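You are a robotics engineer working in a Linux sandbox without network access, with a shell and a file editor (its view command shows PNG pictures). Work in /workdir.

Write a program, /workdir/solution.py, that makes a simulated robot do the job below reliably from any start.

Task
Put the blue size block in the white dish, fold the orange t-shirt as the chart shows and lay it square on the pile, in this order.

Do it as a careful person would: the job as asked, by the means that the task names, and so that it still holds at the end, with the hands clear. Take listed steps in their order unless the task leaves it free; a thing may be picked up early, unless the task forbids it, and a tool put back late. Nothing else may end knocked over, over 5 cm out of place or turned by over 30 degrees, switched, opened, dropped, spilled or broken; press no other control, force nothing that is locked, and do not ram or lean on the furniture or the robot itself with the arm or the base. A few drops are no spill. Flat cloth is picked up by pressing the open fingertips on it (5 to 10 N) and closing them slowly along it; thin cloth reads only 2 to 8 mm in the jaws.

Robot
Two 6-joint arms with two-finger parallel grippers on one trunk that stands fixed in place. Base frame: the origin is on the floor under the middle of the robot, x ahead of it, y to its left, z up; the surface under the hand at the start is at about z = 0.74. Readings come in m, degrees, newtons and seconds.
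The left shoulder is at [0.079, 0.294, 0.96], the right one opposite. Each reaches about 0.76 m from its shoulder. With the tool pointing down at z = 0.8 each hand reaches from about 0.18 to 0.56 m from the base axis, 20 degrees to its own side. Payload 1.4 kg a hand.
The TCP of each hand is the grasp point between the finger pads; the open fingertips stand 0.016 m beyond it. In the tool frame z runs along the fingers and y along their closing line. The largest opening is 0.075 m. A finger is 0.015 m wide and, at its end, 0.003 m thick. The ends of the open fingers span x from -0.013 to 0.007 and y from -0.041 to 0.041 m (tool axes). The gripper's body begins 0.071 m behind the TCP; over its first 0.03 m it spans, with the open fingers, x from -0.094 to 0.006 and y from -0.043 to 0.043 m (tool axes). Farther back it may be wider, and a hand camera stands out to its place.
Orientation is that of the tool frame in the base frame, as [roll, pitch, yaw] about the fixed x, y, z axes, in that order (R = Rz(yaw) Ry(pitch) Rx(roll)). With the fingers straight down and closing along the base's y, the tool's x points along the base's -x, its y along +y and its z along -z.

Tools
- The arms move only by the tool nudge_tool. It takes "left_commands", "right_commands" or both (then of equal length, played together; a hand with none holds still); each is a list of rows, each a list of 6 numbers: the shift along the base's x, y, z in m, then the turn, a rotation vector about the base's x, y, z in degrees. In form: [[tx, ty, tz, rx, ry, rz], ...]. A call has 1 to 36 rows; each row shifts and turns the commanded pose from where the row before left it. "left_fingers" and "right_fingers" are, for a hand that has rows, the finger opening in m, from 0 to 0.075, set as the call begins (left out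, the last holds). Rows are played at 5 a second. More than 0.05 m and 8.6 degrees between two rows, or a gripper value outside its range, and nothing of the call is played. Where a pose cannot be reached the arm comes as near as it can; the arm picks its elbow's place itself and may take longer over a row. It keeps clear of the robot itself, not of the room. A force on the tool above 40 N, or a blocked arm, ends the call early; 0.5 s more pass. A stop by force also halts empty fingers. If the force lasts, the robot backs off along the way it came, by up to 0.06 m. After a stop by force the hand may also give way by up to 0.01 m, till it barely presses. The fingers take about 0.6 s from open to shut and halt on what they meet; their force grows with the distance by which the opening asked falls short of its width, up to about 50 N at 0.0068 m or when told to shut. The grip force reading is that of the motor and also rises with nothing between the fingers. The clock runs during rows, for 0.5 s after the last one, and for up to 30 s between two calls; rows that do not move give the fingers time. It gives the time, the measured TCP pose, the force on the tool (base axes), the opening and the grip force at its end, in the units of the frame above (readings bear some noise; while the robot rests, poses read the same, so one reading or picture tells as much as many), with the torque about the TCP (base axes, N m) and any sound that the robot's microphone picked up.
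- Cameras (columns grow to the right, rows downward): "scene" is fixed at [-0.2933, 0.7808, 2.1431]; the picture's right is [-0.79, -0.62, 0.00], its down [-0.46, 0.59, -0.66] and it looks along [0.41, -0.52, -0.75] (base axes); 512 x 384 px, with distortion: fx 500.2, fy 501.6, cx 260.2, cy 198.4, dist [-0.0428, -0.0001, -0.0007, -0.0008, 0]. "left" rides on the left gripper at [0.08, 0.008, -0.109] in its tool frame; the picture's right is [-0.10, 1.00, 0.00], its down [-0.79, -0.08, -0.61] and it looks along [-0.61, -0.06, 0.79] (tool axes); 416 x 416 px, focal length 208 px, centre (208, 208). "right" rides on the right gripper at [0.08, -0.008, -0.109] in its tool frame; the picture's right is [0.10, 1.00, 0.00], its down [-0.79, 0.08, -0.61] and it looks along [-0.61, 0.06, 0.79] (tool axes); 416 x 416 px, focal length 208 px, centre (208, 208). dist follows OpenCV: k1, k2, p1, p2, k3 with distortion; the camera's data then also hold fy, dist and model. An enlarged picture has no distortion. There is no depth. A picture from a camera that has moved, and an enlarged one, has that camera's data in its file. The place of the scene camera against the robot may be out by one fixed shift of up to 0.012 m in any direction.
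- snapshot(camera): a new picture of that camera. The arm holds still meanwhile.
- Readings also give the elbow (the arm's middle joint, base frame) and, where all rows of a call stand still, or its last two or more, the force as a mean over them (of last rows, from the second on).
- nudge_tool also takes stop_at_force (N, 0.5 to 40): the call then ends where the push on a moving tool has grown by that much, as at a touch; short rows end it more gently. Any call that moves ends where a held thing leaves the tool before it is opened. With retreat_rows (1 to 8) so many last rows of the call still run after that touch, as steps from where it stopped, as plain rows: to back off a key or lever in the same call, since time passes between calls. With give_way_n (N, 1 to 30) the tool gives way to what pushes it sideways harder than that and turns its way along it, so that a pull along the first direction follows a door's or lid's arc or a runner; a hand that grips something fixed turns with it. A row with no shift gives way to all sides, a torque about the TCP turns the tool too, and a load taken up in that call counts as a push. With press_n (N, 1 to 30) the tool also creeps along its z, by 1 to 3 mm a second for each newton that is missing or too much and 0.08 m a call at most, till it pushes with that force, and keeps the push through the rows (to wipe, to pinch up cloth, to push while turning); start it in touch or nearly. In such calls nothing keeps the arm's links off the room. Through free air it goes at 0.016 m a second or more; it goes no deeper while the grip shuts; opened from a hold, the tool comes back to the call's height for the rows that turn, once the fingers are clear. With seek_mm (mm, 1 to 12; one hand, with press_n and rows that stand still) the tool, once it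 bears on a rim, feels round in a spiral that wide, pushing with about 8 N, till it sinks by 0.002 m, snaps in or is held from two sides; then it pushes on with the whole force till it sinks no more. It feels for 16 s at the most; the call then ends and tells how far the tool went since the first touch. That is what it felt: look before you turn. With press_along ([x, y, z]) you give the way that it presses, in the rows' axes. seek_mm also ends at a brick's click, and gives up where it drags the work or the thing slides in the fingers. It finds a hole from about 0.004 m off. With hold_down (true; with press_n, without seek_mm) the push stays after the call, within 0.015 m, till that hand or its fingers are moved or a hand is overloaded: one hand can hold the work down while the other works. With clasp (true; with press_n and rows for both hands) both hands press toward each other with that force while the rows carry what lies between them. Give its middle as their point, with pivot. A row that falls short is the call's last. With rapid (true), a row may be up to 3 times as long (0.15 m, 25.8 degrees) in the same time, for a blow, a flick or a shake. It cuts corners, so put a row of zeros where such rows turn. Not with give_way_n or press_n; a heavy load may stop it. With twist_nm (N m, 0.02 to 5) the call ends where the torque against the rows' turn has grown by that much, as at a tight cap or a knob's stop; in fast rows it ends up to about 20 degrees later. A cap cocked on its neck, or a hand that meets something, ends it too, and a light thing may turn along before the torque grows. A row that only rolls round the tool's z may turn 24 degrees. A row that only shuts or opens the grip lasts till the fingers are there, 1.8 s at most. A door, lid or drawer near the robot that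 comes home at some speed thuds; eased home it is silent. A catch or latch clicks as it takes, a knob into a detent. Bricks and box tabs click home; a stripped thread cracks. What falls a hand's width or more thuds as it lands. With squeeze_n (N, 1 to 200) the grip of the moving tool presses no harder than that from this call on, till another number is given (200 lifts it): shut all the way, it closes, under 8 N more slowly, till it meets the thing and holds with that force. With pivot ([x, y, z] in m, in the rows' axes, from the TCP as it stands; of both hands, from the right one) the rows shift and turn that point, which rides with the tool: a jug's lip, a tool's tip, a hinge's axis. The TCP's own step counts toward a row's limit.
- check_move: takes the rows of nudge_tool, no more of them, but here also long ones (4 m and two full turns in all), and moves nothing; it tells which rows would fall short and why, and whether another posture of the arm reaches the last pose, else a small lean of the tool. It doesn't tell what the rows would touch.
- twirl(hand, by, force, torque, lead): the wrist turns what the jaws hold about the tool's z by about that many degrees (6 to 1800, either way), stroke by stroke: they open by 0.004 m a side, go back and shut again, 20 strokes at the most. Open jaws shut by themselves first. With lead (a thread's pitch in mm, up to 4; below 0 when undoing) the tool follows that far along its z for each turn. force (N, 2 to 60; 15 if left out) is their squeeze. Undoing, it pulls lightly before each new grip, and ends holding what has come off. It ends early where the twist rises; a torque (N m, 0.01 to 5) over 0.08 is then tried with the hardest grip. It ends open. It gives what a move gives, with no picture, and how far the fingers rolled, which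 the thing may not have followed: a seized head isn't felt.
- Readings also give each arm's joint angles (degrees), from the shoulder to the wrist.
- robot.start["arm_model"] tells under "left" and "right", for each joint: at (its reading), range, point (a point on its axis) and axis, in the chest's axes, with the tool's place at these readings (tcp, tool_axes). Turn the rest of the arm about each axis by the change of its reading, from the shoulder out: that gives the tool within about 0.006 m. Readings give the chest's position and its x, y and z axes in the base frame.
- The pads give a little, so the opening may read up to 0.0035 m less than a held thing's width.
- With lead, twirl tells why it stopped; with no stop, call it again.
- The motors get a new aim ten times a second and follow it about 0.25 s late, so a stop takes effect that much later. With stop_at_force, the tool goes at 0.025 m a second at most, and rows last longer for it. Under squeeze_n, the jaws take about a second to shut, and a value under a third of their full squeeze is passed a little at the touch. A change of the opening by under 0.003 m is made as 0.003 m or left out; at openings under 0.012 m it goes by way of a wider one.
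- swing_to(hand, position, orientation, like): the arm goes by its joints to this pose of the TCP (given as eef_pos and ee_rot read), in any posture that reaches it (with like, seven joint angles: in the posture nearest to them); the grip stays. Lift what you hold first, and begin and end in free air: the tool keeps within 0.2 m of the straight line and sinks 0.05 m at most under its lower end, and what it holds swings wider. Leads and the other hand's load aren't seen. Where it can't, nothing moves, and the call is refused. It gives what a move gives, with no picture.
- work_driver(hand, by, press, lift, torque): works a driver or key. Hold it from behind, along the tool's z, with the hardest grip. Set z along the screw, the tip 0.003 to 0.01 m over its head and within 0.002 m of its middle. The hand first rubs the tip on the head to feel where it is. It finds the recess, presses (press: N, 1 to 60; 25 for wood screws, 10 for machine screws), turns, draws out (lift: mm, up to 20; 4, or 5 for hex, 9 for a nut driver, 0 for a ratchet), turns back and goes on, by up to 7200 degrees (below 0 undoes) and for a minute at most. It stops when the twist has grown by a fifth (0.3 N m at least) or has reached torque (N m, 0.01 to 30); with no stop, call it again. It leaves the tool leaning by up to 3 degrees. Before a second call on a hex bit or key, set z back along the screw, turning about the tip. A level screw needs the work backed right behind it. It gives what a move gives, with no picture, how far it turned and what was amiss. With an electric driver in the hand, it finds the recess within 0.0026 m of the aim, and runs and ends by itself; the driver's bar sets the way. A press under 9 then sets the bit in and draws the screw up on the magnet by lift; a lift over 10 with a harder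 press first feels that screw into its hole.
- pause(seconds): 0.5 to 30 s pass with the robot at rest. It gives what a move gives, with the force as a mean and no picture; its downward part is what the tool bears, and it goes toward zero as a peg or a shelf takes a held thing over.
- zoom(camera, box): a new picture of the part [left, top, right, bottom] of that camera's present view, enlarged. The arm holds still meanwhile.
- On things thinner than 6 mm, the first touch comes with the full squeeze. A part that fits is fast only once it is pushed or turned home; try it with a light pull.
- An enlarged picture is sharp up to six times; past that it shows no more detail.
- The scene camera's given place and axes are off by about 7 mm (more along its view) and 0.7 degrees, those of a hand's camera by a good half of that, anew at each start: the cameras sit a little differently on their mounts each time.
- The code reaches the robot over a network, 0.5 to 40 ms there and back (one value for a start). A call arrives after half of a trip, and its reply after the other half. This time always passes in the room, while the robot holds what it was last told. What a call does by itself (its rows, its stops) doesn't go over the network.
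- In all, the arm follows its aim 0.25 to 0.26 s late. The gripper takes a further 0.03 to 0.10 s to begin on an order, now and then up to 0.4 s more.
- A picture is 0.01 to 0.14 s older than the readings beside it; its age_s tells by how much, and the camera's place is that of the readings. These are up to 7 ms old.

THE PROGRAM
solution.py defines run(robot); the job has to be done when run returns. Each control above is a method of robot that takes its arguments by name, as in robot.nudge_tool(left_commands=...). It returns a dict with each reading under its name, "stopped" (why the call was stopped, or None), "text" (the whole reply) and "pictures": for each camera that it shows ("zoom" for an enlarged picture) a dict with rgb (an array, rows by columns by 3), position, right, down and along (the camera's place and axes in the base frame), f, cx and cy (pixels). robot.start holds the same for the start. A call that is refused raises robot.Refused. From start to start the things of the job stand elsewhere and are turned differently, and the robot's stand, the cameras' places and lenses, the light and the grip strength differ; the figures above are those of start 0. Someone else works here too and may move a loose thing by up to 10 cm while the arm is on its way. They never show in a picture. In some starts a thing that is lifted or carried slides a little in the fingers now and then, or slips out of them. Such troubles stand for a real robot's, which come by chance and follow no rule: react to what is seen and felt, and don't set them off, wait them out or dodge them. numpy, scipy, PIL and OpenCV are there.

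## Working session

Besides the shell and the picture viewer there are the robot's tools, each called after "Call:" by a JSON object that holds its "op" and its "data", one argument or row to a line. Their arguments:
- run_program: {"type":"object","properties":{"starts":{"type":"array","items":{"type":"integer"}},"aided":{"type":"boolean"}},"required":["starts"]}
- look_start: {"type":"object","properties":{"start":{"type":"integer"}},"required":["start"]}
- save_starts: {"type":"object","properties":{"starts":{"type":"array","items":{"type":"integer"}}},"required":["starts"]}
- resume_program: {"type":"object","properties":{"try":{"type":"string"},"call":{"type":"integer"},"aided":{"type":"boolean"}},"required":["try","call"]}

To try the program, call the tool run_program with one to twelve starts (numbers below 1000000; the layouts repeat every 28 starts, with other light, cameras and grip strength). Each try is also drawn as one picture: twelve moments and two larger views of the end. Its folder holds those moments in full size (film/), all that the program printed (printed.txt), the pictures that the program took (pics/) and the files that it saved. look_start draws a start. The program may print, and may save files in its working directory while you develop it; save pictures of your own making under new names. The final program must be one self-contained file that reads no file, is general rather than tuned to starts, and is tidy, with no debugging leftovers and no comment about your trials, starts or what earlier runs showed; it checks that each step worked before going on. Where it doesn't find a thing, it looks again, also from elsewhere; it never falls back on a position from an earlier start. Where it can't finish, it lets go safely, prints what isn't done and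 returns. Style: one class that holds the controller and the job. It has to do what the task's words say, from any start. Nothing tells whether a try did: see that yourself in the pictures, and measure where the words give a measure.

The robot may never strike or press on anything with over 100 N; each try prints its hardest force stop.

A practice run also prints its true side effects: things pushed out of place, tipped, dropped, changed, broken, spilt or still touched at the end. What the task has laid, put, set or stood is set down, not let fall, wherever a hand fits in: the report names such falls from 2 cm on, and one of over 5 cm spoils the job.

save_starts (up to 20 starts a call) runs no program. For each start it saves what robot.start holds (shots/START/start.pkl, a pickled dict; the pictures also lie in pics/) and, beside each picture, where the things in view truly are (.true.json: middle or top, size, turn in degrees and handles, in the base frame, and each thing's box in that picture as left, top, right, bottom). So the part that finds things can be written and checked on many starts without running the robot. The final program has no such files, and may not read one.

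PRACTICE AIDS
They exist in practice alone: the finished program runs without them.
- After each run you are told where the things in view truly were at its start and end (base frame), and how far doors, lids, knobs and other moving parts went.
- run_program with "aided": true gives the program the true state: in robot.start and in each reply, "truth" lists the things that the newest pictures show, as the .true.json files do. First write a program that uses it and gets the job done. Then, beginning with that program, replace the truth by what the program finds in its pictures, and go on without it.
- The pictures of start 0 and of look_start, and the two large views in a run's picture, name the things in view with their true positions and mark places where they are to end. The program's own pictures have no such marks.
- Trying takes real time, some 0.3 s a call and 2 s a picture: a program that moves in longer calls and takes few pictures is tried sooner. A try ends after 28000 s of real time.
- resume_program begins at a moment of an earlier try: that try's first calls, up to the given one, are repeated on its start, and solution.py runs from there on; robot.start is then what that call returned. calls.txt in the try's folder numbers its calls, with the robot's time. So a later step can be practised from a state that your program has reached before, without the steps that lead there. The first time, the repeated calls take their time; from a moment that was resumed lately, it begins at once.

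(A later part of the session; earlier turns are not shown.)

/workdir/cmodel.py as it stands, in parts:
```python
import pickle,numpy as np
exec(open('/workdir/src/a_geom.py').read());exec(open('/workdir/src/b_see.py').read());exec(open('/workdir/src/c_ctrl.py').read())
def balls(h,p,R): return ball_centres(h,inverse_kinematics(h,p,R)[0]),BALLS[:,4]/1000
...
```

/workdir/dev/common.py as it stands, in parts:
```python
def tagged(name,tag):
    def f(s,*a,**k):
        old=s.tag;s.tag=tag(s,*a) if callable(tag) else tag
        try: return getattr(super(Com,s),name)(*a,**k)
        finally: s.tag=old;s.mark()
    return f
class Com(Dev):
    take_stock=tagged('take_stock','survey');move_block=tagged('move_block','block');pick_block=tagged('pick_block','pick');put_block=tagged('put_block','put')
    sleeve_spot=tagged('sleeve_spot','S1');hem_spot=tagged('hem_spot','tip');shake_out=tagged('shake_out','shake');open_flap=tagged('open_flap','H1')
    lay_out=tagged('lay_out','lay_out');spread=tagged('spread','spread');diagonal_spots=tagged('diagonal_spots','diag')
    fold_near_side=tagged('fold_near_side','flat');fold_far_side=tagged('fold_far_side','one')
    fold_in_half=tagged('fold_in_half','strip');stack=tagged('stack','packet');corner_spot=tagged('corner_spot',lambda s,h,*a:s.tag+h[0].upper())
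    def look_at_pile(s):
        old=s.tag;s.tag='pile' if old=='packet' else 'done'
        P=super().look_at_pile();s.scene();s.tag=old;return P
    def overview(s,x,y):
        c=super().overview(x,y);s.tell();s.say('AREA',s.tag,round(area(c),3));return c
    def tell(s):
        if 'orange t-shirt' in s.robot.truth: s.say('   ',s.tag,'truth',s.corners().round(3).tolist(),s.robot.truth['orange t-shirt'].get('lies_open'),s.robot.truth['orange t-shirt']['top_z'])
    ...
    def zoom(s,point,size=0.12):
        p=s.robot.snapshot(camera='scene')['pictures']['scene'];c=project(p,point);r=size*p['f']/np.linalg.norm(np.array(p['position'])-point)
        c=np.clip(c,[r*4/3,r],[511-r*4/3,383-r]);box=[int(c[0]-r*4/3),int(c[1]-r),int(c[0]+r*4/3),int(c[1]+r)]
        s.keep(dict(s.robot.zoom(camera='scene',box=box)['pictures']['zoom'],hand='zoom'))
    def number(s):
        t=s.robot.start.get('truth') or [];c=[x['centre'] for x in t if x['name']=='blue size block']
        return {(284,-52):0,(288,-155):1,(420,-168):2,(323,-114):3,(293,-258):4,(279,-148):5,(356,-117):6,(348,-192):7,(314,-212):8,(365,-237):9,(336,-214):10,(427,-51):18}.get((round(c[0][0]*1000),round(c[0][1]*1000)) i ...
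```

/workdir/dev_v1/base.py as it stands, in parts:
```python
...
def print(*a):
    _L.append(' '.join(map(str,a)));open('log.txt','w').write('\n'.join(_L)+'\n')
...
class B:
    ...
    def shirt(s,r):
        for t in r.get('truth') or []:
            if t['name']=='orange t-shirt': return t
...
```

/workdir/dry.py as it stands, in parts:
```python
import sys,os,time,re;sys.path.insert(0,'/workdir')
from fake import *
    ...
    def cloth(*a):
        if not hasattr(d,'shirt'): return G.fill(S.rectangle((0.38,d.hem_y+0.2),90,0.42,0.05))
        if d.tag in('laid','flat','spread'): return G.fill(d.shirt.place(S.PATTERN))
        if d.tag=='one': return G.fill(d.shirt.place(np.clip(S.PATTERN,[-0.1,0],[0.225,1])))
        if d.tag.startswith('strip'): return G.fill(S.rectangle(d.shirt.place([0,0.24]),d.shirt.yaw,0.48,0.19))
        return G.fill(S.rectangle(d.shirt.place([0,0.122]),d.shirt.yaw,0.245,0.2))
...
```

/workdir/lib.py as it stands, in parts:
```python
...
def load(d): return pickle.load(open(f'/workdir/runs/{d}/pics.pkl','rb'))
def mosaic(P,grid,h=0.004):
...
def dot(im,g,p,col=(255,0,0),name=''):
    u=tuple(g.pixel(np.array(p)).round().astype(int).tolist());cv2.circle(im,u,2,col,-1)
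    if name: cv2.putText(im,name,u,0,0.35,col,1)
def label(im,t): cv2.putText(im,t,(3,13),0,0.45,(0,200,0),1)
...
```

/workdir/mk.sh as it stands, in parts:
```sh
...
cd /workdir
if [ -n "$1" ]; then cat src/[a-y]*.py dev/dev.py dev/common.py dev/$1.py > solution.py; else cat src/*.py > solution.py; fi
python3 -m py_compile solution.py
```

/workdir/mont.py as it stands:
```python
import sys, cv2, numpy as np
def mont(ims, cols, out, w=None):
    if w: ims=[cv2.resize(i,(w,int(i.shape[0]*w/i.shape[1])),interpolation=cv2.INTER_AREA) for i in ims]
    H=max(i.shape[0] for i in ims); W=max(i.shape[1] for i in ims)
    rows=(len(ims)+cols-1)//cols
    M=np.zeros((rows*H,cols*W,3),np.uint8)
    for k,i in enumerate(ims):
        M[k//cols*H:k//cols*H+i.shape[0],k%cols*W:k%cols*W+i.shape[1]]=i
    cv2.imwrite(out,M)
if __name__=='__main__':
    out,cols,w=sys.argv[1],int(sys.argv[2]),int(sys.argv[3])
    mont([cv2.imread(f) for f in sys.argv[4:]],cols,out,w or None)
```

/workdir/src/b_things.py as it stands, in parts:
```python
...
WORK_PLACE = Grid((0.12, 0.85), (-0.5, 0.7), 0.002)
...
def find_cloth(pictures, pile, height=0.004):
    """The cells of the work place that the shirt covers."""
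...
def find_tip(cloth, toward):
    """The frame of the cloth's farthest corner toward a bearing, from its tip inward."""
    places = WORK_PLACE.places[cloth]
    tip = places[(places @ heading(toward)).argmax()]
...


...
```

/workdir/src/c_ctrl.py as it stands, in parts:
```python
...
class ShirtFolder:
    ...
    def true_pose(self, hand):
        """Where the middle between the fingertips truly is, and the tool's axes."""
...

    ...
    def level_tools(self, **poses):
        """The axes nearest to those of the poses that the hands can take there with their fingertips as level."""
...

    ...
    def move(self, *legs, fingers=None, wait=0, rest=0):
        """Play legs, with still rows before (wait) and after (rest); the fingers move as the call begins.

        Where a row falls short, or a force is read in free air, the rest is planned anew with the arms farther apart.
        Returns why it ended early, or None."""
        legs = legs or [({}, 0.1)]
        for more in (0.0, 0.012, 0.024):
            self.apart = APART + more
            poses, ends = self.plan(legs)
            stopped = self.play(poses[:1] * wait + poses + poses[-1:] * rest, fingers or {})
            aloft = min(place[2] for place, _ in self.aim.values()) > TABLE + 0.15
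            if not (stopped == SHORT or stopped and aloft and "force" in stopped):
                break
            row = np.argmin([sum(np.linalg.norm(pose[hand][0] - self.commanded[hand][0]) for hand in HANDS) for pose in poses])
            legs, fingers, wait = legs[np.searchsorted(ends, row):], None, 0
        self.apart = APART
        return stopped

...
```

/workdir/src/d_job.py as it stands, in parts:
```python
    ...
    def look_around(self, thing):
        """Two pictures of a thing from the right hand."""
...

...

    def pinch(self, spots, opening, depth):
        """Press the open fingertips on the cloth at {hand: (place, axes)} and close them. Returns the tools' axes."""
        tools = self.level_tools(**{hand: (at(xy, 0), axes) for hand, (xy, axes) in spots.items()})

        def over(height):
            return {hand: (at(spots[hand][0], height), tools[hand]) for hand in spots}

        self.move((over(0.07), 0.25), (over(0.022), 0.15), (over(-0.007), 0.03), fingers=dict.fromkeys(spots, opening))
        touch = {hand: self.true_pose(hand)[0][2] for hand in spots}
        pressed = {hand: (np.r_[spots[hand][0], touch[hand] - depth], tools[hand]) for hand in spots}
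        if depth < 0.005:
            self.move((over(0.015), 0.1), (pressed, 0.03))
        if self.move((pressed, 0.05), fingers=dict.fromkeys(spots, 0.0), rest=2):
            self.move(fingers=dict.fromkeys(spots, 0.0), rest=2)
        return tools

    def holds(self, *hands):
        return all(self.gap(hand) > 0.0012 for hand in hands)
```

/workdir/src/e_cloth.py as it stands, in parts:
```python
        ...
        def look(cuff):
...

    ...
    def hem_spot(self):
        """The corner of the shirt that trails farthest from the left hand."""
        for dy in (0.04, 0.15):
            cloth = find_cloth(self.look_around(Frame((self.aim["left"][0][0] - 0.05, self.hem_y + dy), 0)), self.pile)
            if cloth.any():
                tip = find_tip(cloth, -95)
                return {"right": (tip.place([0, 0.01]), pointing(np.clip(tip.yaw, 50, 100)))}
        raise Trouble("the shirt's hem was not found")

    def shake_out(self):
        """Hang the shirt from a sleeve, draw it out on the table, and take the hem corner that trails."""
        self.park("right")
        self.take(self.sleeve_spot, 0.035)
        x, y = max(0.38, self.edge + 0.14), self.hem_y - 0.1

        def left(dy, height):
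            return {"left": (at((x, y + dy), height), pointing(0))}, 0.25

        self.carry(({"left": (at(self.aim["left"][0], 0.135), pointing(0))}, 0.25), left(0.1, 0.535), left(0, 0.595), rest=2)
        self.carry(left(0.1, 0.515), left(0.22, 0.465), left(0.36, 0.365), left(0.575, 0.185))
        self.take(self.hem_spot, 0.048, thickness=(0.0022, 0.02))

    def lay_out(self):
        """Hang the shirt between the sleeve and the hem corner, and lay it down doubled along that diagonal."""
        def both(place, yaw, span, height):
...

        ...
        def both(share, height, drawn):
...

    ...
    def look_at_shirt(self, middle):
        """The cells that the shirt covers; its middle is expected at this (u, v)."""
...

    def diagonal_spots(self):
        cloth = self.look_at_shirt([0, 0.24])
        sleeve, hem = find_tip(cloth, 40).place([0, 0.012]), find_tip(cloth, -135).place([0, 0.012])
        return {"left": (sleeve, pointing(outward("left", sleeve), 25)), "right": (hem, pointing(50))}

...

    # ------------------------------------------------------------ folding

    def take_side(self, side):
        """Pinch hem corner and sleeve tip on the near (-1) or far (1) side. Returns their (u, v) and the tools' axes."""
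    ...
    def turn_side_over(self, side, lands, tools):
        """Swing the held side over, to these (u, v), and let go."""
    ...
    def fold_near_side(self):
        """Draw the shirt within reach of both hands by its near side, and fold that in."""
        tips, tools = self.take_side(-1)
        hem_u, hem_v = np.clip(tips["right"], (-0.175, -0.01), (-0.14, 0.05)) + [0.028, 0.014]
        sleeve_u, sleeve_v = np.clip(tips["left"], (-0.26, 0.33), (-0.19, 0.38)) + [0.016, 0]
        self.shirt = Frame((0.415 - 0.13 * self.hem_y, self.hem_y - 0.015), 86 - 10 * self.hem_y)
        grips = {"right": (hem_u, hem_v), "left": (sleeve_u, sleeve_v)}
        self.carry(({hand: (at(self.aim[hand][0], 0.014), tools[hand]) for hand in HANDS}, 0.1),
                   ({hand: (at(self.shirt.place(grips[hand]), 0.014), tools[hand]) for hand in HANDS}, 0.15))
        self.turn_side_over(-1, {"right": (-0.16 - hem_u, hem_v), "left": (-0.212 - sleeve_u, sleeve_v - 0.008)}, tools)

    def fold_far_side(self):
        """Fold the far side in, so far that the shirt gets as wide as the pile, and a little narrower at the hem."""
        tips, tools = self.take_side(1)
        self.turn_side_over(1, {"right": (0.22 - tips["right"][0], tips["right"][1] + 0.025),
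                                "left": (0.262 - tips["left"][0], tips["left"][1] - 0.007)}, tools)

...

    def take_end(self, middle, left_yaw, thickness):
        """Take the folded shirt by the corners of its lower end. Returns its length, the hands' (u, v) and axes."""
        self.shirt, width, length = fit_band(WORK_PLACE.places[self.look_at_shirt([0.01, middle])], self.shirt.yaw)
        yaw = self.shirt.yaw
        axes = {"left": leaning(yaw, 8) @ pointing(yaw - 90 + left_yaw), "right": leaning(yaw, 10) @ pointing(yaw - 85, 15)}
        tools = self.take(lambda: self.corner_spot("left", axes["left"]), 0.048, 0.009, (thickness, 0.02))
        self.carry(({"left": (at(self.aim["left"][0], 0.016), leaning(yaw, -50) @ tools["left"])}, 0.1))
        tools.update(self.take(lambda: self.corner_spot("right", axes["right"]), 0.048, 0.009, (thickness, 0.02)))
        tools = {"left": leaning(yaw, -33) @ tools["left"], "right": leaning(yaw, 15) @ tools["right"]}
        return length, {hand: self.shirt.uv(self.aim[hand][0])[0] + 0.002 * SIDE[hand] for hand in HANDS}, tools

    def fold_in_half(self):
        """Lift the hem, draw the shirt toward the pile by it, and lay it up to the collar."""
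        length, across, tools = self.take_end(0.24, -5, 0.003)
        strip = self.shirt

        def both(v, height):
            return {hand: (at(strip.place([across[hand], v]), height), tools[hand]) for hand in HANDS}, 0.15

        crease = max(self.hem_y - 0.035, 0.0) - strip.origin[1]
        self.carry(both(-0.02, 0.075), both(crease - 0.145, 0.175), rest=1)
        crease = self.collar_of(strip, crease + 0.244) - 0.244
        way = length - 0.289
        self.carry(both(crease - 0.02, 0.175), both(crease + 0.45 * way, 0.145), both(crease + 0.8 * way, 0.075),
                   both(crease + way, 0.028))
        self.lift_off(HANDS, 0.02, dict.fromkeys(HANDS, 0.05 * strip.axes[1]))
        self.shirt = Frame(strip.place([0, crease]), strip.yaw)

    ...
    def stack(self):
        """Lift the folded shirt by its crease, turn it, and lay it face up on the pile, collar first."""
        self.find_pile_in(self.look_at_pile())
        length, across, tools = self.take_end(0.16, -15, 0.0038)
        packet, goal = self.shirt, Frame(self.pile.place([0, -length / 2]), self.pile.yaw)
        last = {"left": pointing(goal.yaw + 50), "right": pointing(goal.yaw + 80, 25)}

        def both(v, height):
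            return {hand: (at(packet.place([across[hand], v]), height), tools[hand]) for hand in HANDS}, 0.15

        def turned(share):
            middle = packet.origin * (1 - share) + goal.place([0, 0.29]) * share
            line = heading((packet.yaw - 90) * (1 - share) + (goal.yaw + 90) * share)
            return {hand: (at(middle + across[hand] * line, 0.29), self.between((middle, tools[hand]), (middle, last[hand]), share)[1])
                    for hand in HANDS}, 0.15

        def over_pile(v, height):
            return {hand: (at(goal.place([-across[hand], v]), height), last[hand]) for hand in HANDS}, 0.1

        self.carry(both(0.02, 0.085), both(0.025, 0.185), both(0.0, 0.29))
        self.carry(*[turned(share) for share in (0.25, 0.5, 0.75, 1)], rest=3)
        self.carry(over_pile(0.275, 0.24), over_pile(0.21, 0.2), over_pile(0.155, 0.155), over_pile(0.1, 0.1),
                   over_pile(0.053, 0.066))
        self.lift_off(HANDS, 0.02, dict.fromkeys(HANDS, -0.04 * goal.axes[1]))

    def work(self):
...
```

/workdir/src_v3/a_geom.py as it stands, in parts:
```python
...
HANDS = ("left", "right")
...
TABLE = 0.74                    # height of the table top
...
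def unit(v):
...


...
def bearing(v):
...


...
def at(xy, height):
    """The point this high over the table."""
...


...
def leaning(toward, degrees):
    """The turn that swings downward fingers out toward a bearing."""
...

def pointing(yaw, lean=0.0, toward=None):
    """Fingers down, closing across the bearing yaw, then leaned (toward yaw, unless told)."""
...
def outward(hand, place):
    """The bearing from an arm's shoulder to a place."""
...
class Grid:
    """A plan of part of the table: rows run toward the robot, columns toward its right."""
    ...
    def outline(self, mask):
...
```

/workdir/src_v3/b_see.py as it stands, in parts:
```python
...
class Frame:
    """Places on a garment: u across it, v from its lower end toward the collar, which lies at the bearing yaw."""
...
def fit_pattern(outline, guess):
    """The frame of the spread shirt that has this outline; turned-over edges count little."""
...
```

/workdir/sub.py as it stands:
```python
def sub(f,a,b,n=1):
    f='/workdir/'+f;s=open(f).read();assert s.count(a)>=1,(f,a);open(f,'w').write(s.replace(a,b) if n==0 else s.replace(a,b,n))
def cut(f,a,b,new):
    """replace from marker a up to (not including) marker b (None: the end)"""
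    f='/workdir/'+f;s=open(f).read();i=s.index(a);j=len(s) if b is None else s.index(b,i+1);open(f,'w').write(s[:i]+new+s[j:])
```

```bash
cd /workdir && cp -r src src_v4 && cat > /tmp/p.py <<'EOF'
import sys;sys.path.insert(0,'/workdir')
from sub import *
cut('src/d_job.py','    def pinch(self, spots','    def holds(','''    def press(self, spots, opening, depths):
        """Set the fingertips on the cloth at {hand: (place, axes)}, aimed these depths under where they touch."""
        tools = self.level_tools(**{hand: (at(xy, 0), axes) for hand, (xy, axes) in spots.items()})

        def over(height):
            return {hand: (at(spots[hand][0], height), tools[hand]) for hand in spots}

        self.move((over(0.07), 0.25), (over(0.022), 0.15), (over(-0.007), 0.03), fingers=dict.fromkeys(spots, opening))
        pressed = {hand: (np.r_[spots[hand][0], self.true_pose(hand)[0][2] - depths[hand]], tools[hand]) for hand in spots}
        if min(depths.values()) < 0.005:
            self.move((over(0.015), 0.1), (pressed, 0.03))
        return pressed

    def pinch(self, spots, opening, depth):
        """Press the open fingertips on the cloth and close them. Returns the tools' axes."""
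        pressed = self.press(spots, opening, dict.fromkeys(spots, depth))
        if self.move((pressed, 0.05), fingers=dict.fromkeys(spots, 0.0), rest=2):
            self.move(fingers=dict.fromkeys(spots, 0.0), rest=2)
        return {hand: axes for hand, (_, axes) in pressed.items()}

    def wipe(self, hand, yaw, held, start, end):
        """Stroke the shirt with one hand between two (u, v), while the other holds it down at a third."""
        other = HANDS[hand == "left"]
        held, start, end = np.maximum(self.shirt.place([held, start, end]), [self.edge + 0.02, self.hem_y - 0.04])
        axes = self.level_tools(**{hand: (at(end, 0), pointing(yaw))})[hand]
        pressed = self.press({hand: (start, axes), other: (held, pointing(outward(other, held)))}, 0.02, {hand: 0.003, other: 0.022})
        place, axes = pressed[hand]
        self.move(({hand: (np.r_[end, place[2]], axes)}, 0.08), ({hand: (at(end, 0.03), axes)}, 0.1))
        self.lift_off(HANDS, 0.02)

''')
sub('src/e_cloth.py','''        for dy in (0.04, 0.15):
            cloth = find_cloth(self.look_around(Frame((self.aim["left"][0][0] - 0.05, self.hem_y + dy), 0)), self.pile)
            if cloth.any():
                tip = find_tip(cloth, -95)
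                return {"right": (tip.place([0, 0.01]), pointing(np.clip(tip.yaw, 50, 100)))}
''','''        sleeve = self.aim["left"][0][:2]
        for dy in (-0.45, -0.35):
            cloth = find_cloth(self.look_around(Frame(sleeve + [-0.05, dy], 0)), self.pile)
            if cloth.any():
                tip = find_tip(cloth, -92).origin
                return {"right": (tip + 0.009 * unit(sleeve - tip), pointing(bearing(sleeve - tip)))}
''')
sub('src/e_cloth.py','self.carry(left(0.1, 0.515), left(0.22, 0.465), left(0.36, 0.365), left(0.575, 0.185))','self.carry(left(0.07, 0.535), left(0.19, 0.5), left(0.3, 0.45), left(0.44, 0.35), left(0.66, 0.185))')
cut('src/e_cloth.py','    def diagonal_spots','    # ------------------------------------------------------------ folding','''    def smooth(self):
        """Stroke out the pleat along the diagonal, and the hem corner that was held."""
        self.shirt = fit_pattern(WORK_PLACE.outline(self.look_at_shirt([0, 0.24]))[::2], self.shirt)
        self.wipe("left", -50, (0.02, 0.04), (-0.06, 0.19), (-0.18, 0.36))
        self.wipe("right", 45, (0.0, 0.21), (-0.09, 0.08), (-0.19, -0.03))

    def spread(self):
        """Spread the shirt face down, with its hem toward the pile."""
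        self.shake_out()
        self.lay_out()
        self.open_flap()
        self.smooth()

''')
sub('src/e_cloth.py','(-0.212 - sleeve_u','(-0.228 - sleeve_u')
sub('src/e_cloth.py','(0.262 - tips["left"][0]','(0.278 - tips["left"][0]')
sub('src/e_cloth.py','''        tips, tools = self.take_side(1)
        self.turn_side_over(1, {"right": (0.22 - tips["right"][0],''','''        self.wipe("right", 45, (0.02, 0.2), (0.085, 0.075), (0.19, -0.03))
        tips, tools = self.take_side(1)
        self.turn_side_over(1, {"right": (min(0.215 - tips["right"][0], tips["right"][0] - 0.08),''')
sub('src/e_cloth.py','def take_end(self, middle, left_yaw, thickness):','def take_end(self, middle, left_yaw, tilt, thickness):')
sub('src/e_cloth.py','leaning(yaw, 8) @ pointing(yaw - 90 + left_yaw), "right": leaning(yaw, 10) @ pointing(yaw - 85, 15)','leaning(yaw, tilt) @ pointing(yaw - 90 + left_yaw), "right": leaning(yaw, tilt) @ pointing(yaw - 88, 15)')
sub('src/e_cloth.py','self.take_end(0.24, -5, 0.003)','self.take_end(0.24, -5, 4, 0.003)')
sub('src/e_cloth.py','self.take_end(0.16, -15, 0.0038)','self.take_end(0.16, -15, 9, 0.0038)')
sub('src/e_cloth.py','''self.carry(both(-0.02, 0.075), both(crease - 0.145, 0.175), rest=1)''','''self.carry(both(0.01, 0.08), both(0.02, 0.18), both(crease - 0.085, 0.225), rest=1)''')
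sub('src/e_cloth.py','both(crease - 0.02, 0.175), both(crease + 0.45 * way, 0.145)','both(crease - 0.01, 0.19), both(crease + 0.45 * way, 0.145)')
sub('src/e_cloth.py','''self.pile.place([0, -length / 2])''','''self.pile.place([-0.005, 0.012 - length / 2])''')
sub('src/c_ctrl.py','''            aloft = min(place[2] for place, _ in self.aim.values()) > TABLE + 0.15
''','''            aloft = min(place[2] for place, _ in self.aim.values()) > TABLE + 0.06
''')
sub('dev/common.py',";diagonal_spots=tagged('diagonal_spots','diag')",";smooth=tagged('smooth','smooth')")
EOF
python3 /tmp/p.py; cat > dev/e20.py <<'EOF'
class Exp(Com):
    def old(s): return s.number() in (0,4,18,7,2,10) and OLD(s)
    def hem_spot(s):
        if not s.old(): return super().hem_spot()
        s.tag='tip';cloth=find_cloth(s.look_around(Frame((s.aim["left"][0][0]-0.05,s.hem_y+0.04),0)),s.pile);tip=find_tip(cloth,-95);s.tag='shake'
        return {"right":(tip.place([0,0.01]),pointing(np.clip(tip.yaw,50,100)))}
    def carry(s,*legs,**k):
        if s.tag=='shake' and len(legs)==5 and s.old():
            x,y=max(0.38,s.edge+0.14),s.hem_y-0.1
            legs=[({"left":(at((x,y+dy),h),pointing(0))},0.25) for dy,h in((0.1,0.515),(0.22,0.465),(0.36,0.365),(0.575,0.185))]
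        super().carry(*legs,**k)
    def open_flap(s):
        s.tag='laid';s.look(left=(at(s.aim['right'][0][:2]+[0.05,0.33],0.29),pointing(0)))
        s.tell();s.tag='spread';super().open_flap()
    def wipe(s,hand,yaw,*a):
        old=s.tag
        if old=='one': s.tag='pre';s.look_at_shirt([0.03,0.24])
        s.tag='wipe';super().wipe(hand,yaw,*a)
        if hand=='left': s.tag='w1';s.look_at_shirt([0,0.24])
        s.tag=old
    def lift_off(s,*a,**k):
        if s.tag=='packet' and len(a)>2: s.tag='lay';s.zoom(at(s.pile.origin,0.06),0.17);s.tag='packet'
        super().lift_off(*a,**k)
    def go(s):
        s.work();s.tag='end';s.move(({'right':(at((0.22,-0.3),0.36),pointing(0)),'left':(at((0.3,0.45),0.2),pointing(30))},0.25));s.zoom(at(s.pile.origin,0.05),0.15);s.tell()
def OLD(s):
    c=np.round(s.robot.start['pictures']['scene']['position'],3).tolist() if 'pictures' in s.robot.start and 'scene' in s.robot.start['pictures'] else None
    return c in SCENES
EOF
python3 - <<'EOF'
import pickle,numpy as np
S=[np.round(pickle.load(open(f'/workdir/shots/{s}/start.pkl','rb'))['pictures']['scene']['position'],3).tolist() for s in (0,4,18,7,2,10)]
open('/workdir/dev/e20.py','a').write(f'SCENES={S}\n');print(S)
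EOF
sed -i "s/if d.tag in('laid','flat','spread')/if d.tag in('laid','flat','spread','smooth','w1')/; s/if d.tag=='one'/if d.tag in('one','pre')/; s/d.hem_y+0.2),90,0.42/d.hem_y+0.29),90,0.42/" dry.py; ./mk.sh e20 && V='wipe|tip|shake' timeout 550 python3 dry.py 18 | cut -c1-170;  timeout 550 python3 dry.py 7 5 0
```

```text
[[-0.293, 0.781, 2.143], [0.248, 0.589, 1.356], [0.176, 0.628, 1.428], [0.235, 0.536, 1.411], [0.351, 0.597, 1.48], [-0.368, 0.73, 2.104]]
18 14 256 edge 0.27 hem 0.132
#22 t40.4 shake | l [0.32 0.4  1.01]  y-0 l3 t1 | r [ 0.25  -0.28   0.985]  y30 l-0 t0  CL n9 441/125/12
#24 t44.4 shake | l [0.416 0.332 0.733]  y-20 l0 t-0 | r [ 0.25  -0.28   0.985]  y30 l-0 t0  CL n10 410/125/21
#25 t45.5 shake | l [0.416 0.332 0.726]  y-20 l0 t-0 | r [ 0.25  -0.28   0.985]  y30 l-0 t0  CL n3 421/125/21
PINCH shake [0.035 0.007] l 4.0 y-20 l0 t-0 F0
#26 t51.4 shake | l [0.41  0.032 1.335]  y11 l60 t-68 | r [ 0.25  -0.28   0.985]  y30 l-0 t0  CL n27 277/125/10
#27 t56.3 shake | l [0.41  0.607 0.925]  y-0 l6 t3 | r [ 0.25  -0.28   0.985]  y30 l-0 t0  CL n22 295/125/6
#28 t58.8 tip | l [0.41  0.607 0.925]  y-1 l5 t4 | r [0.351 0.13  0.899]  y78 l31 t0  CL n10 208/117/12
#29 t60.5 tip | l [0.41  0.607 0.925]  y-1 l5 t4 | r [0.326 0.146 0.899]  y38 l31 t0  CL n6 185/85/12
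#30 t63.0 shake | l [0.41  0.607 0.925]  y-1 l5 t4 | r [0.361 0.219 0.733]  y50 l27 t0  CL n10 163/76/12
#31 t64.1 shake | l [0.41  0.607 0.925]  y-1 l5 t4 | r [0.361 0.219 0.726]  y50 l27 t0  CL n3 183/92/12
PINCH shake [0.048 0.007] r 4.0 y50 l27 t0 F1
#46 t102.2 wipe | l [0.452 0.313 0.733]  y-53 l22 t-3 | r [0.514 0.155 0.733]  y77 l30 t-22  CL n19 23/124/11
#47 t105.3 wipe | l [0.452 0.313 0.73 ]  y-53 l19 t-1 | r [0.514 0.155 0.711]  y102 l18 t-29  CL n13 22/175/11
#48 t109.2 wipe | l [0.352 0.495 0.77 ]  y-52 l16 t-0 | r [0.514 0.155 0.711]  y102 l18 t-29  CL n17 32/142/11
#49 t111.7 wipe | l [0.352 0.495 0.86 ]  y-52 l16 t-0 | r [0.514 0.155 0.801]  y51 l38 t-4  CL n10 222/142/11
#53 t122.3 wipe | l [0.514 0.326 0.733]  y3 l0 t-0 | r [0.41  0.207 0.733]  y45 l31 t0  CL n19 46/107/12
#54 t124.8 wipe | l [0.514 0.326 0.711]  y3 l0 t-0 | r [0.41  0.207 0.73 ]  y45 l31 t0  CL n10 46/126/12
#55 t127.9 wipe | l [0.514 0.326 0.711]  y3 l0 t-0 | r [0.298 0.109 0.77 ]  y45 l31 t0  CL n13 59/14/27
#56 t129.2 wipe | l [0.514 0.326 0.801]  y3 l0 t-0 | r [0.298 0.109 0.86 ]  y45 l31 t0  CL n4 98/14/28
#68 t159.6 wipe | l [0.436 0.314 0.733]  y2 l0 t0 | r [0.489 0.184 0.733]  y84 l30 t-24  CL n19 31/122/12
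#69 t162.3 wipe | l [0.436 0.314 0.711]  y2 l0 t0 | r [0.489 0.184 0.73 ]  y87 l28 t-26  CL n11 31/163/12
#70 t165.2 wipe | l [0.436 0.314 0.711]  y2 l0 t0 | r [0.584 0.092 0.77 ]  y73 l36 t-17  CL n12 42/163/12
#71 t166.5 wipe | l [0.436 0.314 0.801]  y2 l0 t0 | r [0.584 0.092 0.86 ]  y71 l40 t-19  CL n4 124/163/12
7 10 247 edge 0.17 hem 0.0
5 9 250 edge 0.157 hem 0.022
0 9 255 edge 0.157 hem 0.13
#26 t51.4 shake | l [0.38  0.03  1.335]  y11 l55 t-67 | r [ 0.25  -0.28   0.985]  y30 l0 t-0  CL n31 269/30/2
#42 t92.0 H1 | l [0.58  0.118 0.874]  y-40 l30 t6 | r [0.299 0.12  0.875]  y57 l24 t6  CL n11 15/29/22
#56 t128.6 wipe | l [0.465 0.326 0.801]  y4 l-0 t-0 | r [0.256 0.102 0.86 ]  y45 l25 t0  CL n5 100/3/76
```

```bash
cd /workdir && cat > /tmp/p.py <<'EOF'
import sys;sys.path.insert(0,'/workdir')
from sub import *
sub('src/d_job.py','def wipe(self, hand, yaw, held, start, end):','def wipe(self, hand, held, start, end):')
sub('src/d_job.py','(at(end, 0), pointing(yaw))','(at(end, 0), pointing(outward(hand, start)))')
sub('src/e_cloth.py','"left", -50, (0.02, 0.04)','"left", (0.0, 0.04)')
sub('src/e_cloth.py','self.wipe("right", 45, ','self.wipe("right", ',0)
sub('dev/e20.py','def wipe(s,hand,yaw,*a)','def wipe(s,hand,*a)')
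sub('dev/e20.py','wipe(hand,yaw,*a)','wipe(hand,*a)')
EOF
python3 /tmp/p.py; ./mk.sh e20 && V='wipe' timeout 550 python3 dry.py 18 7 | cut -c1-170 | awk 'NR%2==1 || /edge/'
```

```text
18 10 256 edge 0.27 hem 0.132
#47 t105.7 wipe | l [0.452 0.313 0.73 ]  y2 l0 t-0 | r [0.494 0.157 0.711]  y96 l19 t-26  CL n14 41/166/11
#49 t111.9 wipe | l [0.352 0.495 0.86 ]  y2 l0 t-0 | r [0.494 0.157 0.801]  y48 l35 t-1  CL n9 217/102/11
#54 t124.8 wipe | l [0.514 0.326 0.711]  y3 l0 t-0 | r [0.41  0.207 0.73 ]  y55 l30 t0  CL n10 51/148/12
#56 t129.2 wipe | l [0.514 0.326 0.801]  y3 l0 t-0 | r [0.298 0.109 0.86 ]  y55 l30 t0  CL n4 103/36/28
#69 t162.3 wipe | l [0.436 0.314 0.711]  y2 l0 t-0 | r [0.489 0.184 0.73 ]  y87 l28 t-26  CL n11 32/164/12
#71 t166.5 wipe | l [0.436 0.314 0.801]  y2 l0 t-0 | r [0.584 0.092 0.86 ]  y72 l39 t-19  CL n4 124/164/12
7 8 247 edge 0.17 hem 0.0
#46 t101.0 wipe | l [0.41  0.178 0.733]  y-5 l-13 t-1 | r [0.462 0.025 0.733]  y30 l20 t1  CL n16 24/122/12
#48 t107.2 wipe | l [0.299 0.354 0.77 ]  y-5 l-13 t-1 | r [0.462 0.025 0.711]  y30 l20 t1  CL n16 25/61/63
#53 t118.1 wipe | l [0.471 0.195 0.733]  y-14 l-4 t-0 | r [0.374 0.07  0.733]  y50 l4 t-0  CL n16 24/108/12
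#55 t123.7 wipe | l [0.471 0.195 0.711]  y-14 l-4 t-0 | r [ 0.269 -0.035  0.77 ]  y50 l4 t-0  CL n13 29/26/40
#68 t153.8 wipe | l [0.449 0.183 0.733]  y-14 l-9 t-0 | r [0.505 0.054 0.733]  y40 l38 t-0  CL n17 24/124/12
#70 t159.2 wipe | l [0.449 0.183 0.711]  y-14 l-9 t-0 | r [ 0.602 -0.04   0.77 ]  y40 l38 t-0  CL n12 34/203/13
```

Call:
{"op": "run_program", "data": {
  "starts": [0,2,4,7,10,18,28,32,46,1,3,8],
  "aided": true
}}

```text
start 0: the program ran to its end; ended at 359 s after 213 calls; force stops 0; side effects: none; picture: runs/030_start0/film.png
truly, at the start (base frame, m): blue size block middle [0.284, -0.052, 0.791], turned -78.0 degrees; white dish top [0.57, -0.211, 0.744], turned -86.0 degrees; orange t-shirt middle [0.4, 0.198, 0.762], its own corners (two of the hem, then the upper outer ends) [[0.355, 0.185, 0.746], [0.371, 0.196, 0.741], [0.457, 0.143, 0.741], [0.287, 0.295, 0.743]], the middle of its top edge [0.463, 0.262, 0.742], 21% lying open; folded orange t-shirt middle [0.319, -0.051, 0.771], turned -83.0 degrees; folded orange t-shirt middle [0.331, -0.041, 0.75], turned -85.0 degrees; white dish middle [0.57, -0.211, 0.751], turned -86.0 degrees; folding chart middle [0.741, -0.091, 0.873], turned -92.0 degrees
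truly, at the end (base frame, m): blue size block middle [0.567, -0.206, 0.754], turned -88.0 degrees; white dish top [0.57, -0.211, 0.744], turned -86.0 degrees; orange t-shirt middle [0.331, -0.075, 0.797], its own corners (two of the hem, then the upper outer ends) [[0.399, 0.055, 0.786], [0.374, -0.106, 0.783], [0.291, -0.092, 0.797], [0.442, -0.015, 0.774]], the middle of its top edge [0.468, -0.116, 0.746], 29% lying open; yellow cloth middle [0.378, 0.714, 0.756], its own corners [[0.458, 0.796, 0.743], [0.441, 0.756, 0.743], [0.292, 0.654, 0.743], [0.302, 0.802, 0.743]], 38% lying open; folded orange t-shirt middle [0.319, -0.051, 0.771], turned -83.0 degrees

start 2: the program ran to its end; ended at 327 s after 193 calls; force stops 0; side effects: none; picture: runs/030_start2/film.png
truly, at the start (base frame, m): blue size block middle [0.42, -0.168, 0.791], turned -93.0 degrees; white dish top [0.694, -0.183, 0.744], turned -83.0 degrees; orange t-shirt middle [0.589, 0.2, 0.762], its own corners (two of the hem, then the upper outer ends) [[0.545, 0.216, 0.746], [0.565, 0.216, 0.741], [0.603, 0.121, 0.741], [0.555, 0.345, 0.743]], the middle of its top edge [0.678, 0.215, 0.742], 21% lying open; folded orange t-shirt middle [0.454, -0.176, 0.771], turned -97.0 degrees; folded orange t-shirt middle [0.463, -0.18, 0.75], turned -100.0 degrees; white dish middle [0.694, -0.183, 0.751], turned -83.0 degrees
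truly, at the end (base frame, m): blue size block middle [0.689, -0.176, 0.754], turned -74.0 degrees; white dish top [0.695, -0.184, 0.744], turned -83.0 degrees; orange t-shirt middle [0.455, -0.174, 0.796], its own corners (two of the hem, then the upper outer ends) [[0.582, -0.142, 0.783], [0.552, -0.23, 0.796], [0.462, -0.254, 0.801], [0.526, -0.164, 0.789]], the middle of its top edge [0.575, -0.207, 0.778], 26% lying open; yellow cloth middle [0.527, 0.719, 0.757], its own corners [[0.607, 0.797, 0.743], [0.591, 0.756, 0.743], [0.436, 0.663, 0.743], [0.452, 0.802, 0.743]], 35% lying open; folded orange t-shirt middle [0.454, -0.176, 0.771], turned -97.0 degrees

start 4: the program ran to its end; ended at 359 s after 220 calls; force stops 0; side effects: none; picture: runs/030_start4/film.png
truly, at the start (base frame, m): blue size block middle [0.293, -0.258, 0.791], turned -72.0 degrees; white dish top [0.56, -0.222, 0.744], turned -91.0 degrees; orange t-shirt middle [0.365, 0.081, 0.762], its own corners (two of the hem, then the upper outer ends) [[0.321, 0.098, 0.746], [0.341, 0.097, 0.741], [0.378, 0.002, 0.741], [0.332, 0.226, 0.743]], the middle of its top edge [0.454, 0.095, 0.742], 21% lying open; folded orange t-shirt middle [0.327, -0.253, 0.771], turned -77.0 degrees; folded orange t-shirt middle [0.338, -0.24, 0.75], turned -79.0 degrees; white dish middle [0.56, -0.222, 0.751], turned -91.0 degrees; folding chart middle [0.733, -0.221, 0.873], turned -93.0 degrees
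truly, at the end (base frame, m): blue size block middle [0.559, -0.224, 0.754], turned -90.0 degrees; white dish top [0.56, -0.222, 0.744], turned -91.0 degrees; orange t-shirt middle [0.322, -0.283, 0.801], its own corners (two of the hem, then the upper outer ends) [[0.219, -0.155, 0.746], [0.369, -0.242, 0.791], [0.266, -0.366, 0.792], [0.535, -0.261, 0.759]], the middle of its top edge [0.375, -0.274, 0.79], 26% lying open; yellow cloth middle [0.378, 0.619, 0.757], its own corners [[0.458, 0.697, 0.743], [0.441, 0.656, 0.743], [0.286, 0.563, 0.743], [0.302, 0.702, 0.743]], 35% lying open; folded orange t-shirt middle [0.327, -0.253, 0.771], turned -77.0 degrees; folded orange t-shirt middle [0.338, -0.24, 0.75], turned -79.0 degrees

start 7: the program ran to its end; ended at 317 s after 196 calls; force stops 0; side effects: none; picture: runs/030_start7/film.png
truly, at the start (base frame, m): blue size block middle [0.348, -0.192, 0.791], turned -85.0 degrees; white dish top [0.622, -0.335, 0.744], turned -112.0 degrees; orange t-shirt middle [0.416, 0.055, 0.762], its own corners (two of the hem, then the upper outer ends) [[0.369, 0.053, 0.746], [0.387, 0.06, 0.741], [0.457, -0.014, 0.741], [0.33, 0.176, 0.744]], the middle of its top edge [0.492, 0.101, 0.742], 21% lying open; folded orange t-shirt middle [0.383, -0.195, 0.771], turned -90.0 degrees; folded orange t-shirt middle [0.392, -0.191, 0.75], turned -92.0 degrees
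truly, at the end (base frame, m): blue size block middle [0.62, -0.329, 0.754], turned -113.0 degrees; white dish top [0.622, -0.335, 0.744], turned -112.0 degrees; orange t-shirt middle [0.368, -0.203, 0.8], its own corners (two of the hem, then the upper outer ends) [[0.475, -0.126, 0.795], [0.473, -0.241, 0.789], [0.385, -0.245, 0.809], [0.388, -0.177, 0.795]], the middle of its top edge [0.488, -0.161, 0.788], 24% lying open; yellow cloth middle [0.478, 0.614, 0.757], its own corners [[0.558, 0.696, 0.743], [0.541, 0.656, 0.743], [0.388, 0.55, 0.743], [0.402, 0.702, 0.743]], 38% lying open; orange dusting brush middle [0.287, 0.735, 0.782], turned -90.0 degrees; folded orange t-shirt middle [0.383, -0.195, 0.771], turned -90.0 degrees; folded orange t-shirt middle [0.392, -0.191, 0.75], turned -92.0 degrees

start 10: the program ran to its end; ended at 332 s after 197 calls; force stops 0; side effects: none; picture: runs/030_start10/film.png
truly, at the start (base frame, m): blue size block middle [0.336, -0.214, 0.791], turned -98.0 degrees; white dish top [0.598, -0.186, 0.744], turned -90.0 degrees; orange t-shirt middle [0.438, 0.18, 0.762], its own corners (two of the hem, then the upper outer ends) [[0.392, 0.19, 0.746], [0.412, 0.192, 0.741], [0.461, 0.103, 0.741], [0.387, 0.319, 0.743]], the middle of its top edge [0.524, 0.205, 0.742], 21% lying open; folded orange t-shirt middle [0.369, -0.225, 0.771], turned -103.0 degrees; folded orange t-shirt middle [0.378, -0.228, 0.75], turned -106.0 degrees; white dish middle [0.598, -0.186, 0.751], turned -90.0 degrees
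truly, at the end (base frame, m): blue size block middle [0.591, -0.183, 0.754], turned -91.0 degrees; white dish top [0.598, -0.186, 0.744], turned -90.0 degrees; orange t-shirt middle [0.369, -0.212, 0.796], its own corners (two of the hem, then the upper outer ends) [[0.464, -0.166, 0.796], [0.46, -0.246, 0.794], [0.411, -0.216, 0.791], [0.435, -0.209, 0.802]], the middle of its top edge [0.488, -0.246, 0.777], 28% lying open; yellow cloth middle [0.427, 0.719, 0.757], its own corners [[0.507, 0.797, 0.743], [0.491, 0.756, 0.743], [0.336, 0.663, 0.743], [0.352, 0.802, 0.743]], 35% lying open; folded orange t-shirt middle [0.369, -0.225, 0.771], turned -103.0 degrees; folded orange t-shirt middle [0.378, -0.228, 0.75], turned -106.0 degrees

start 18: the program ran to its end; ended at 342 s after 199 calls; force stops 0; side effects: none; picture: runs/030_start18/film.png
truly, at the start (base frame, m): blue size block middle [0.427, -0.051, 0.791], turned -102.0 degrees; white dish top [0.7, -0.203, 0.744], turned -91.0 degrees; orange t-shirt middle [0.532, 0.275, 0.762], its own corners (two of the hem, then the upper outer ends) [[0.488, 0.257, 0.746], [0.504, 0.269, 0.741], [0.595, 0.225, 0.741], [0.409, 0.358, 0.743]], the middle of its top edge [0.587, 0.345, 0.742], 21% lying open; folded orange t-shirt middle [0.459, -0.064, 0.771], turned -106.0 degrees; folded orange t-shirt middle [0.469, -0.064, 0.75], turned -109.0 degrees
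truly, at the end (base frame, m): blue size block middle [0.696, -0.197, 0.754], turned -90.0 degrees; white dish top [0.7, -0.203, 0.744], turned -91.0 degrees; orange t-shirt middle [0.464, -0.061, 0.796], its own corners (two of the hem, then the upper outer ends) [[0.597, -0.039, 0.782], [0.544, -0.105, 0.795], [0.511, -0.128, 0.798], [0.523, -0.052, 0.786]], the middle of its top edge [0.583, -0.085, 0.774], 28% lying open; yellow cloth middle [0.528, 0.712, 0.756], its own corners [[0.608, 0.796, 0.743], [0.591, 0.756, 0.743], [0.438, 0.641, 0.743], [0.449, 0.8, 0.743]], 39% lying open

start 28: the program ran to its end; ended at 363 s after 212 calls; force stops 0; side effects: none; picture: runs/030_start28/film.png
truly, at the start (base frame, m): blue size block middle [0.284, -0.052, 0.791], turned -78.0 degrees; white dish top [0.57, -0.211, 0.744], turned -86.0 degrees; orange t-shirt middle [0.4, 0.198, 0.762], its own corners (two of the hem, then the upper outer ends) [[0.355, 0.185, 0.746], [0.371, 0.196, 0.741], [0.457, 0.142, 0.741], [0.287, 0.295, 0.743]], the middle of its top edge [0.463, 0.262, 0.742], 21% lying open; folded orange t-shirt middle [0.319, -0.051, 0.771], turned -83.0 degrees; folded orange t-shirt middle [0.331, -0.041, 0.75], turned -85.0 degrees; white dish middle [0.57, -0.211, 0.751], turned -86.0 degrees
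truly, at the end (base frame, m): blue size block middle [0.566, -0.211, 0.754], turned -90.0 degrees; white dish top [0.57, -0.211, 0.744], turned -86.0 degrees; orange t-shirt middle [0.339, -0.067, 0.796], its own corners (two of the hem, then the upper outer ends) [[0.376, 0.075, 0.764], [0.418, -0.073, 0.785], [0.435, -0.053, 0.783], [0.4, 0.025, 0.785]], the middle of its top edge [0.464, -0.108, 0.744], 29% lying open; yellow cloth middle [0.379, 0.713, 0.756], its own corners [[0.458, 0.796, 0.743], [0.442, 0.756, 0.743], [0.285, 0.647, 0.743], [0.302, 0.801, 0.743]], 39% lying open; folded orange t-shirt middle [0.319, -0.051, 0.771], turned -83.0 degrees

start 32: the program ran to its end; ended at 331 s after 200 calls; force stops 0; side effects: none; picture: runs/030_start32/film.png
truly, at the start (base frame, m): blue size block middle [0.293, -0.258, 0.791], turned -72.0 degrees; white dish top [0.56, -0.222, 0.744], turned -91.0 degrees; orange t-shirt middle [0.365, 0.081, 0.762], its own corners (two of the hem, then the upper outer ends) [[0.321, 0.098, 0.746], [0.341, 0.097, 0.741], [0.378, 0.002, 0.741], [0.332, 0.226, 0.743]], the middle of its top edge [0.454, 0.095, 0.742], 21% lying open; folded orange t-shirt middle [0.327, -0.253, 0.771], turned -77.0 degrees; folded orange t-shirt middle [0.338, -0.24, 0.75], turned -79.0 degrees; white dish middle [0.56, -0.222, 0.751], turned -91.0 degrees; folding chart middle [0.733, -0.221, 0.873], turned -93.0 degrees
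truly, at the end (base frame, m): blue size block middle [0.557, -0.218, 0.754], turned -90.0 degrees; white dish top [0.56, -0.222, 0.744], turned -91.0 degrees; orange t-shirt middle [0.342, -0.24, 0.798], its own corners (two of the hem, then the upper outer ends) [[0.413, -0.18, 0.79], [0.429, -0.249, 0.785], [0.394, -0.239, 0.805], [0.395, -0.191, 0.788]], the middle of its top edge [0.452, -0.189, 0.743], 25% lying open; yellow cloth middle [0.379, 0.613, 0.756], its own corners [[0.458, 0.696, 0.743], [0.442, 0.656, 0.743], [0.29, 0.547, 0.743], [0.302, 0.701, 0.743]], 38% lying open; folded orange t-shirt middle [0.327, -0.253, 0.771], turned -77.0 degrees; folded orange t-shirt middle [0.338, -0.24, 0.75], turned -79.0 degrees

start 46: the program ran to its end; ended at 350 s after 191 calls; force stops 0; side effects: club tee on the floor; picture: runs/030_start46/film.png
truly, at the start (base frame, m): blue size block middle [0.427, -0.051, 0.791], turned -102.0 degrees; white dish top [0.7, -0.203, 0.744], turned -91.0 degrees; orange t-shirt middle [0.532, 0.275, 0.762], its own corners (two of the hem, then the upper outer ends) [[0.488, 0.257, 0.746], [0.504, 0.269, 0.741], [0.595, 0.225, 0.741], [0.409, 0.358, 0.743]], the middle of its top edge [0.587, 0.345, 0.742], 21% lying open; folded orange t-shirt middle [0.459, -0.064, 0.771], turned -106.0 degrees; folded orange t-shirt middle [0.469, -0.064, 0.75], turned -109.0 degrees
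truly, at the end (base frame, m): blue size block middle [0.696, -0.201, 0.754], turned -93.0 degrees; white dish top [0.7, -0.203, 0.744], turned -91.0 degrees; orange t-shirt middle [0.247, 0.122, 0.036], its own corners (two of the hem, then the upper outer ends) [[0.163, 0.114, 0.102], [0.234, 0.224, 0.01], [0.282, 0.309, 0.011], [0.295, 0.15, 0.015]], the middle of its top edge [0.193, 0.071, 0.081], 28% lying open; folded orange t-shirt middle [0.459, -0.064, 0.771], turned -106.0 degrees; folded orange t-shirt middle [0.469, -0.064, 0.75], turned -109.0 degrees; yellow cloth middle [0.527, 0.714, 0.756], its own corners [[0.608, 0.796, 0.743], [0.591, 0.756, 0.743], [0.439, 0.663, 0.743], [0.452, 0.802, 0.743]], 38% lying open
<run_path>.Trouble: the shirt was not seen where it was laid

start 1: the program ran to its end; ended at 340 s after 207 calls; force stops 0; side effects: none; picture: runs/030_start1/film.png
truly, at the start (base frame, m): blue size block middle [0.288, -0.155, 0.791], turned -68.0 degrees; white dish top [0.55, -0.18, 0.744], turned -90.0 degrees; orange t-shirt middle [0.417, 0.228, 0.762], its own corners (two of the hem, then the upper outer ends) [[0.369, 0.227, 0.746], [0.388, 0.233, 0.741], [0.457, 0.159, 0.741], [0.332, 0.35, 0.744]], the middle of its top edge [0.494, 0.273, 0.742], 21% lying open; folded orange t-shirt middle [0.322, -0.149, 0.771], turned -73.0 degrees; folded orange t-shirt middle [0.331, -0.136, 0.75], turned -76.0 degrees; white dish middle [0.55, -0.18, 0.751], turned -90.0 degrees
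truly, at the end (base frame, m): blue size block middle [0.548, -0.172, 0.754], turned -89.0 degrees; white dish top [0.55, -0.18, 0.744], turned -90.0 degrees; orange t-shirt middle [0.265, -0.195, 0.8], its own corners (two of the hem, then the upper outer ends) [[0.336, -0.033, 0.796], [0.368, -0.216, 0.783], [0.259, -0.228, 0.813], [0.259, -0.254, 0.787]], the middle of its top edge [0.409, -0.194, 0.786], 25% lying open; yellow cloth middle [0.378, 0.719, 0.757], its own corners [[0.458, 0.797, 0.743], [0.441, 0.756, 0.743], [0.286, 0.663, 0.743], [0.302, 0.802, 0.743]], 35% lying open; folded orange t-shirt middle [0.322, -0.149, 0.771], turned -73.0 degrees; folded orange t-shirt middle [0.331, -0.136, 0.75], turned -76.0 degrees

start 3: the program ran to its end; ended at 333 s after 196 calls; force stops 0; side effects: none; picture: runs/030_start3/film.png
truly, at the start (base frame, m): blue size block middle [0.323, -0.114, 0.791], turned -70.0 degrees; white dish top [0.587, -0.16, 0.744], turned -79.0 degrees; orange t-shirt middle [0.353, 0.189, 0.762], its own corners (two of the hem, then the upper outer ends) [[0.307, 0.199, 0.746], [0.327, 0.201, 0.741], [0.376, 0.112, 0.741], [0.301, 0.328, 0.743]], the middle of its top edge [0.439, 0.214, 0.742], 21% lying open; folded orange t-shirt middle [0.357, -0.109, 0.771], turned -75.0 degrees; folded orange t-shirt middle [0.367, -0.096, 0.75], turned -78.0 degrees; white dish middle [0.587, -0.16, 0.751], turned -79.0 degrees
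truly, at the end (base frame, m): blue size block middle [0.585, -0.157, 0.754], turned -81.0 degrees; white dish top [0.587, -0.16, 0.744], turned -79.0 degrees; orange t-shirt middle [0.348, -0.097, 0.798], its own corners (two of the hem, then the upper outer ends) [[0.395, 0.008, 0.783], [0.367, -0.196, 0.786], [0.385, -0.109, 0.797], [0.403, -0.075, 0.79]], the middle of its top edge [0.485, -0.045, 0.758], 29% lying open; yellow cloth middle [0.429, 0.713, 0.756], its own corners [[0.508, 0.796, 0.743], [0.491, 0.756, 0.743], [0.343, 0.649, 0.743], [0.352, 0.801, 0.743]], 39% lying open; folded orange t-shirt middle [0.357, -0.109, 0.771], turned -75.0 degrees; folded orange t-shirt middle [0.367, -0.096, 0.75], turned -78.0 degrees

start 8: the program ran to its end; ended at 330 s after 199 calls; force stops 0; side effects: none; picture: runs/030_start8/film.png
truly, at the start (base frame, m): blue size block middle [0.314, -0.212, 0.791], turned -95.0 degrees; white dish top [0.596, -0.114, 0.744], turned -90.0 degrees; orange t-shirt middle [0.48, 0.174, 0.762], its own corners (two of the hem, then the upper outer ends) [[0.437, 0.193, 0.746], [0.456, 0.191, 0.741], [0.487, 0.094, 0.741], [0.457, 0.32, 0.743]], the middle of its top edge [0.569, 0.181, 0.742], 21% lying open; folded orange t-shirt middle [0.348, -0.222, 0.771], turned -100.0 degrees; folded orange t-shirt middle [0.357, -0.226, 0.75], turned -103.0 degrees; white dish middle [0.596, -0.114, 0.751], turned -90.0 degrees
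truly, at the end (base frame, m): blue size block middle [0.596, -0.111, 0.754], turned -91.0 degrees; white dish top [0.597, -0.114, 0.744], turned -90.0 degrees; orange t-shirt middle [0.344, -0.219, 0.795], its own corners (two of the hem, then the upper outer ends) [[0.448, -0.17, 0.784], [0.446, -0.276, 0.787], [0.373, -0.254, 0.798], [0.403, -0.206, 0.797]], the middle of its top edge [0.458, -0.261, 0.784], 28% lying open; yellow cloth middle [0.427, 0.668, 0.757], its own corners [[0.507, 0.747, 0.743], [0.491, 0.706, 0.743], [0.336, 0.613, 0.743], [0.352, 0.752, 0.743]], 35% lying open; folded orange t-shirt middle [0.348, -0.222, 0.771], turned -100.0 degrees
```

```bash
cd /workdir; cat > t10.py <<'EOF'
"""t10.py out step cols run:tags ... base-frame views about hem_y"""
from lib import *
out,step,cols=sys.argv[1],float(sys.argv[2]),int(sys.argv[3]);ims=[]
def groups(P):
    G=[]
    for p in P:
        if G and p['call']-G[-1][-1]['call']<=3 and len(G[-1])<3: G[-1].append(p)
        else: G.append([p])
    return G
for a in sys.argv[4:]:
    d,tags,*k=a.split(':');k=int(k[0]) if k else 0;A=load(d);ST=pickle.load(open(f'runs/{d}/states.pkl','rb'))
    for tag in tags.split(','):
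        G=groups([p for p in A if p['tag']==tag and p['hand'] in HANDS])
        if len(G)<=k or not G: continue
        P=G[k];st=ST[min(n for n in ST if n>=P[-1]['call'])]['state'];y=st['hem_y']
        x=eval(os.environ.get('X','(0.17,0.78)'));g=Grid(x,(y-0.08,y+0.53),step);im=mosaic(P,g,0.005)
        t=P[-1]['truth'].get('orange t-shirt')
        if t:
            for n,q in zip(['H1','H2','S2','S1','N'],t['own_corners']+[t['neck']]): dot(im,g,q,name=n)
        label(im,d[4:]+' '+tag);ims.append(im)
mont(ims,cols,out)
EOF
python3 t10.py v/a.png 0.002 6 030_start{0,2,4,7,10,18}:smooth 030_start{0,2,4,7,10,18}:w1 030_start{0,2,4,7,10,18}:flat;  python3 t10.py v/b.png 0.002 6 030_start{28,32,46,1,3,8}:smooth 030_start{28,32,46,1,3,8}:w1 030_start{28,32,46,1,3,8}:flat
```

```text
(no output)
```

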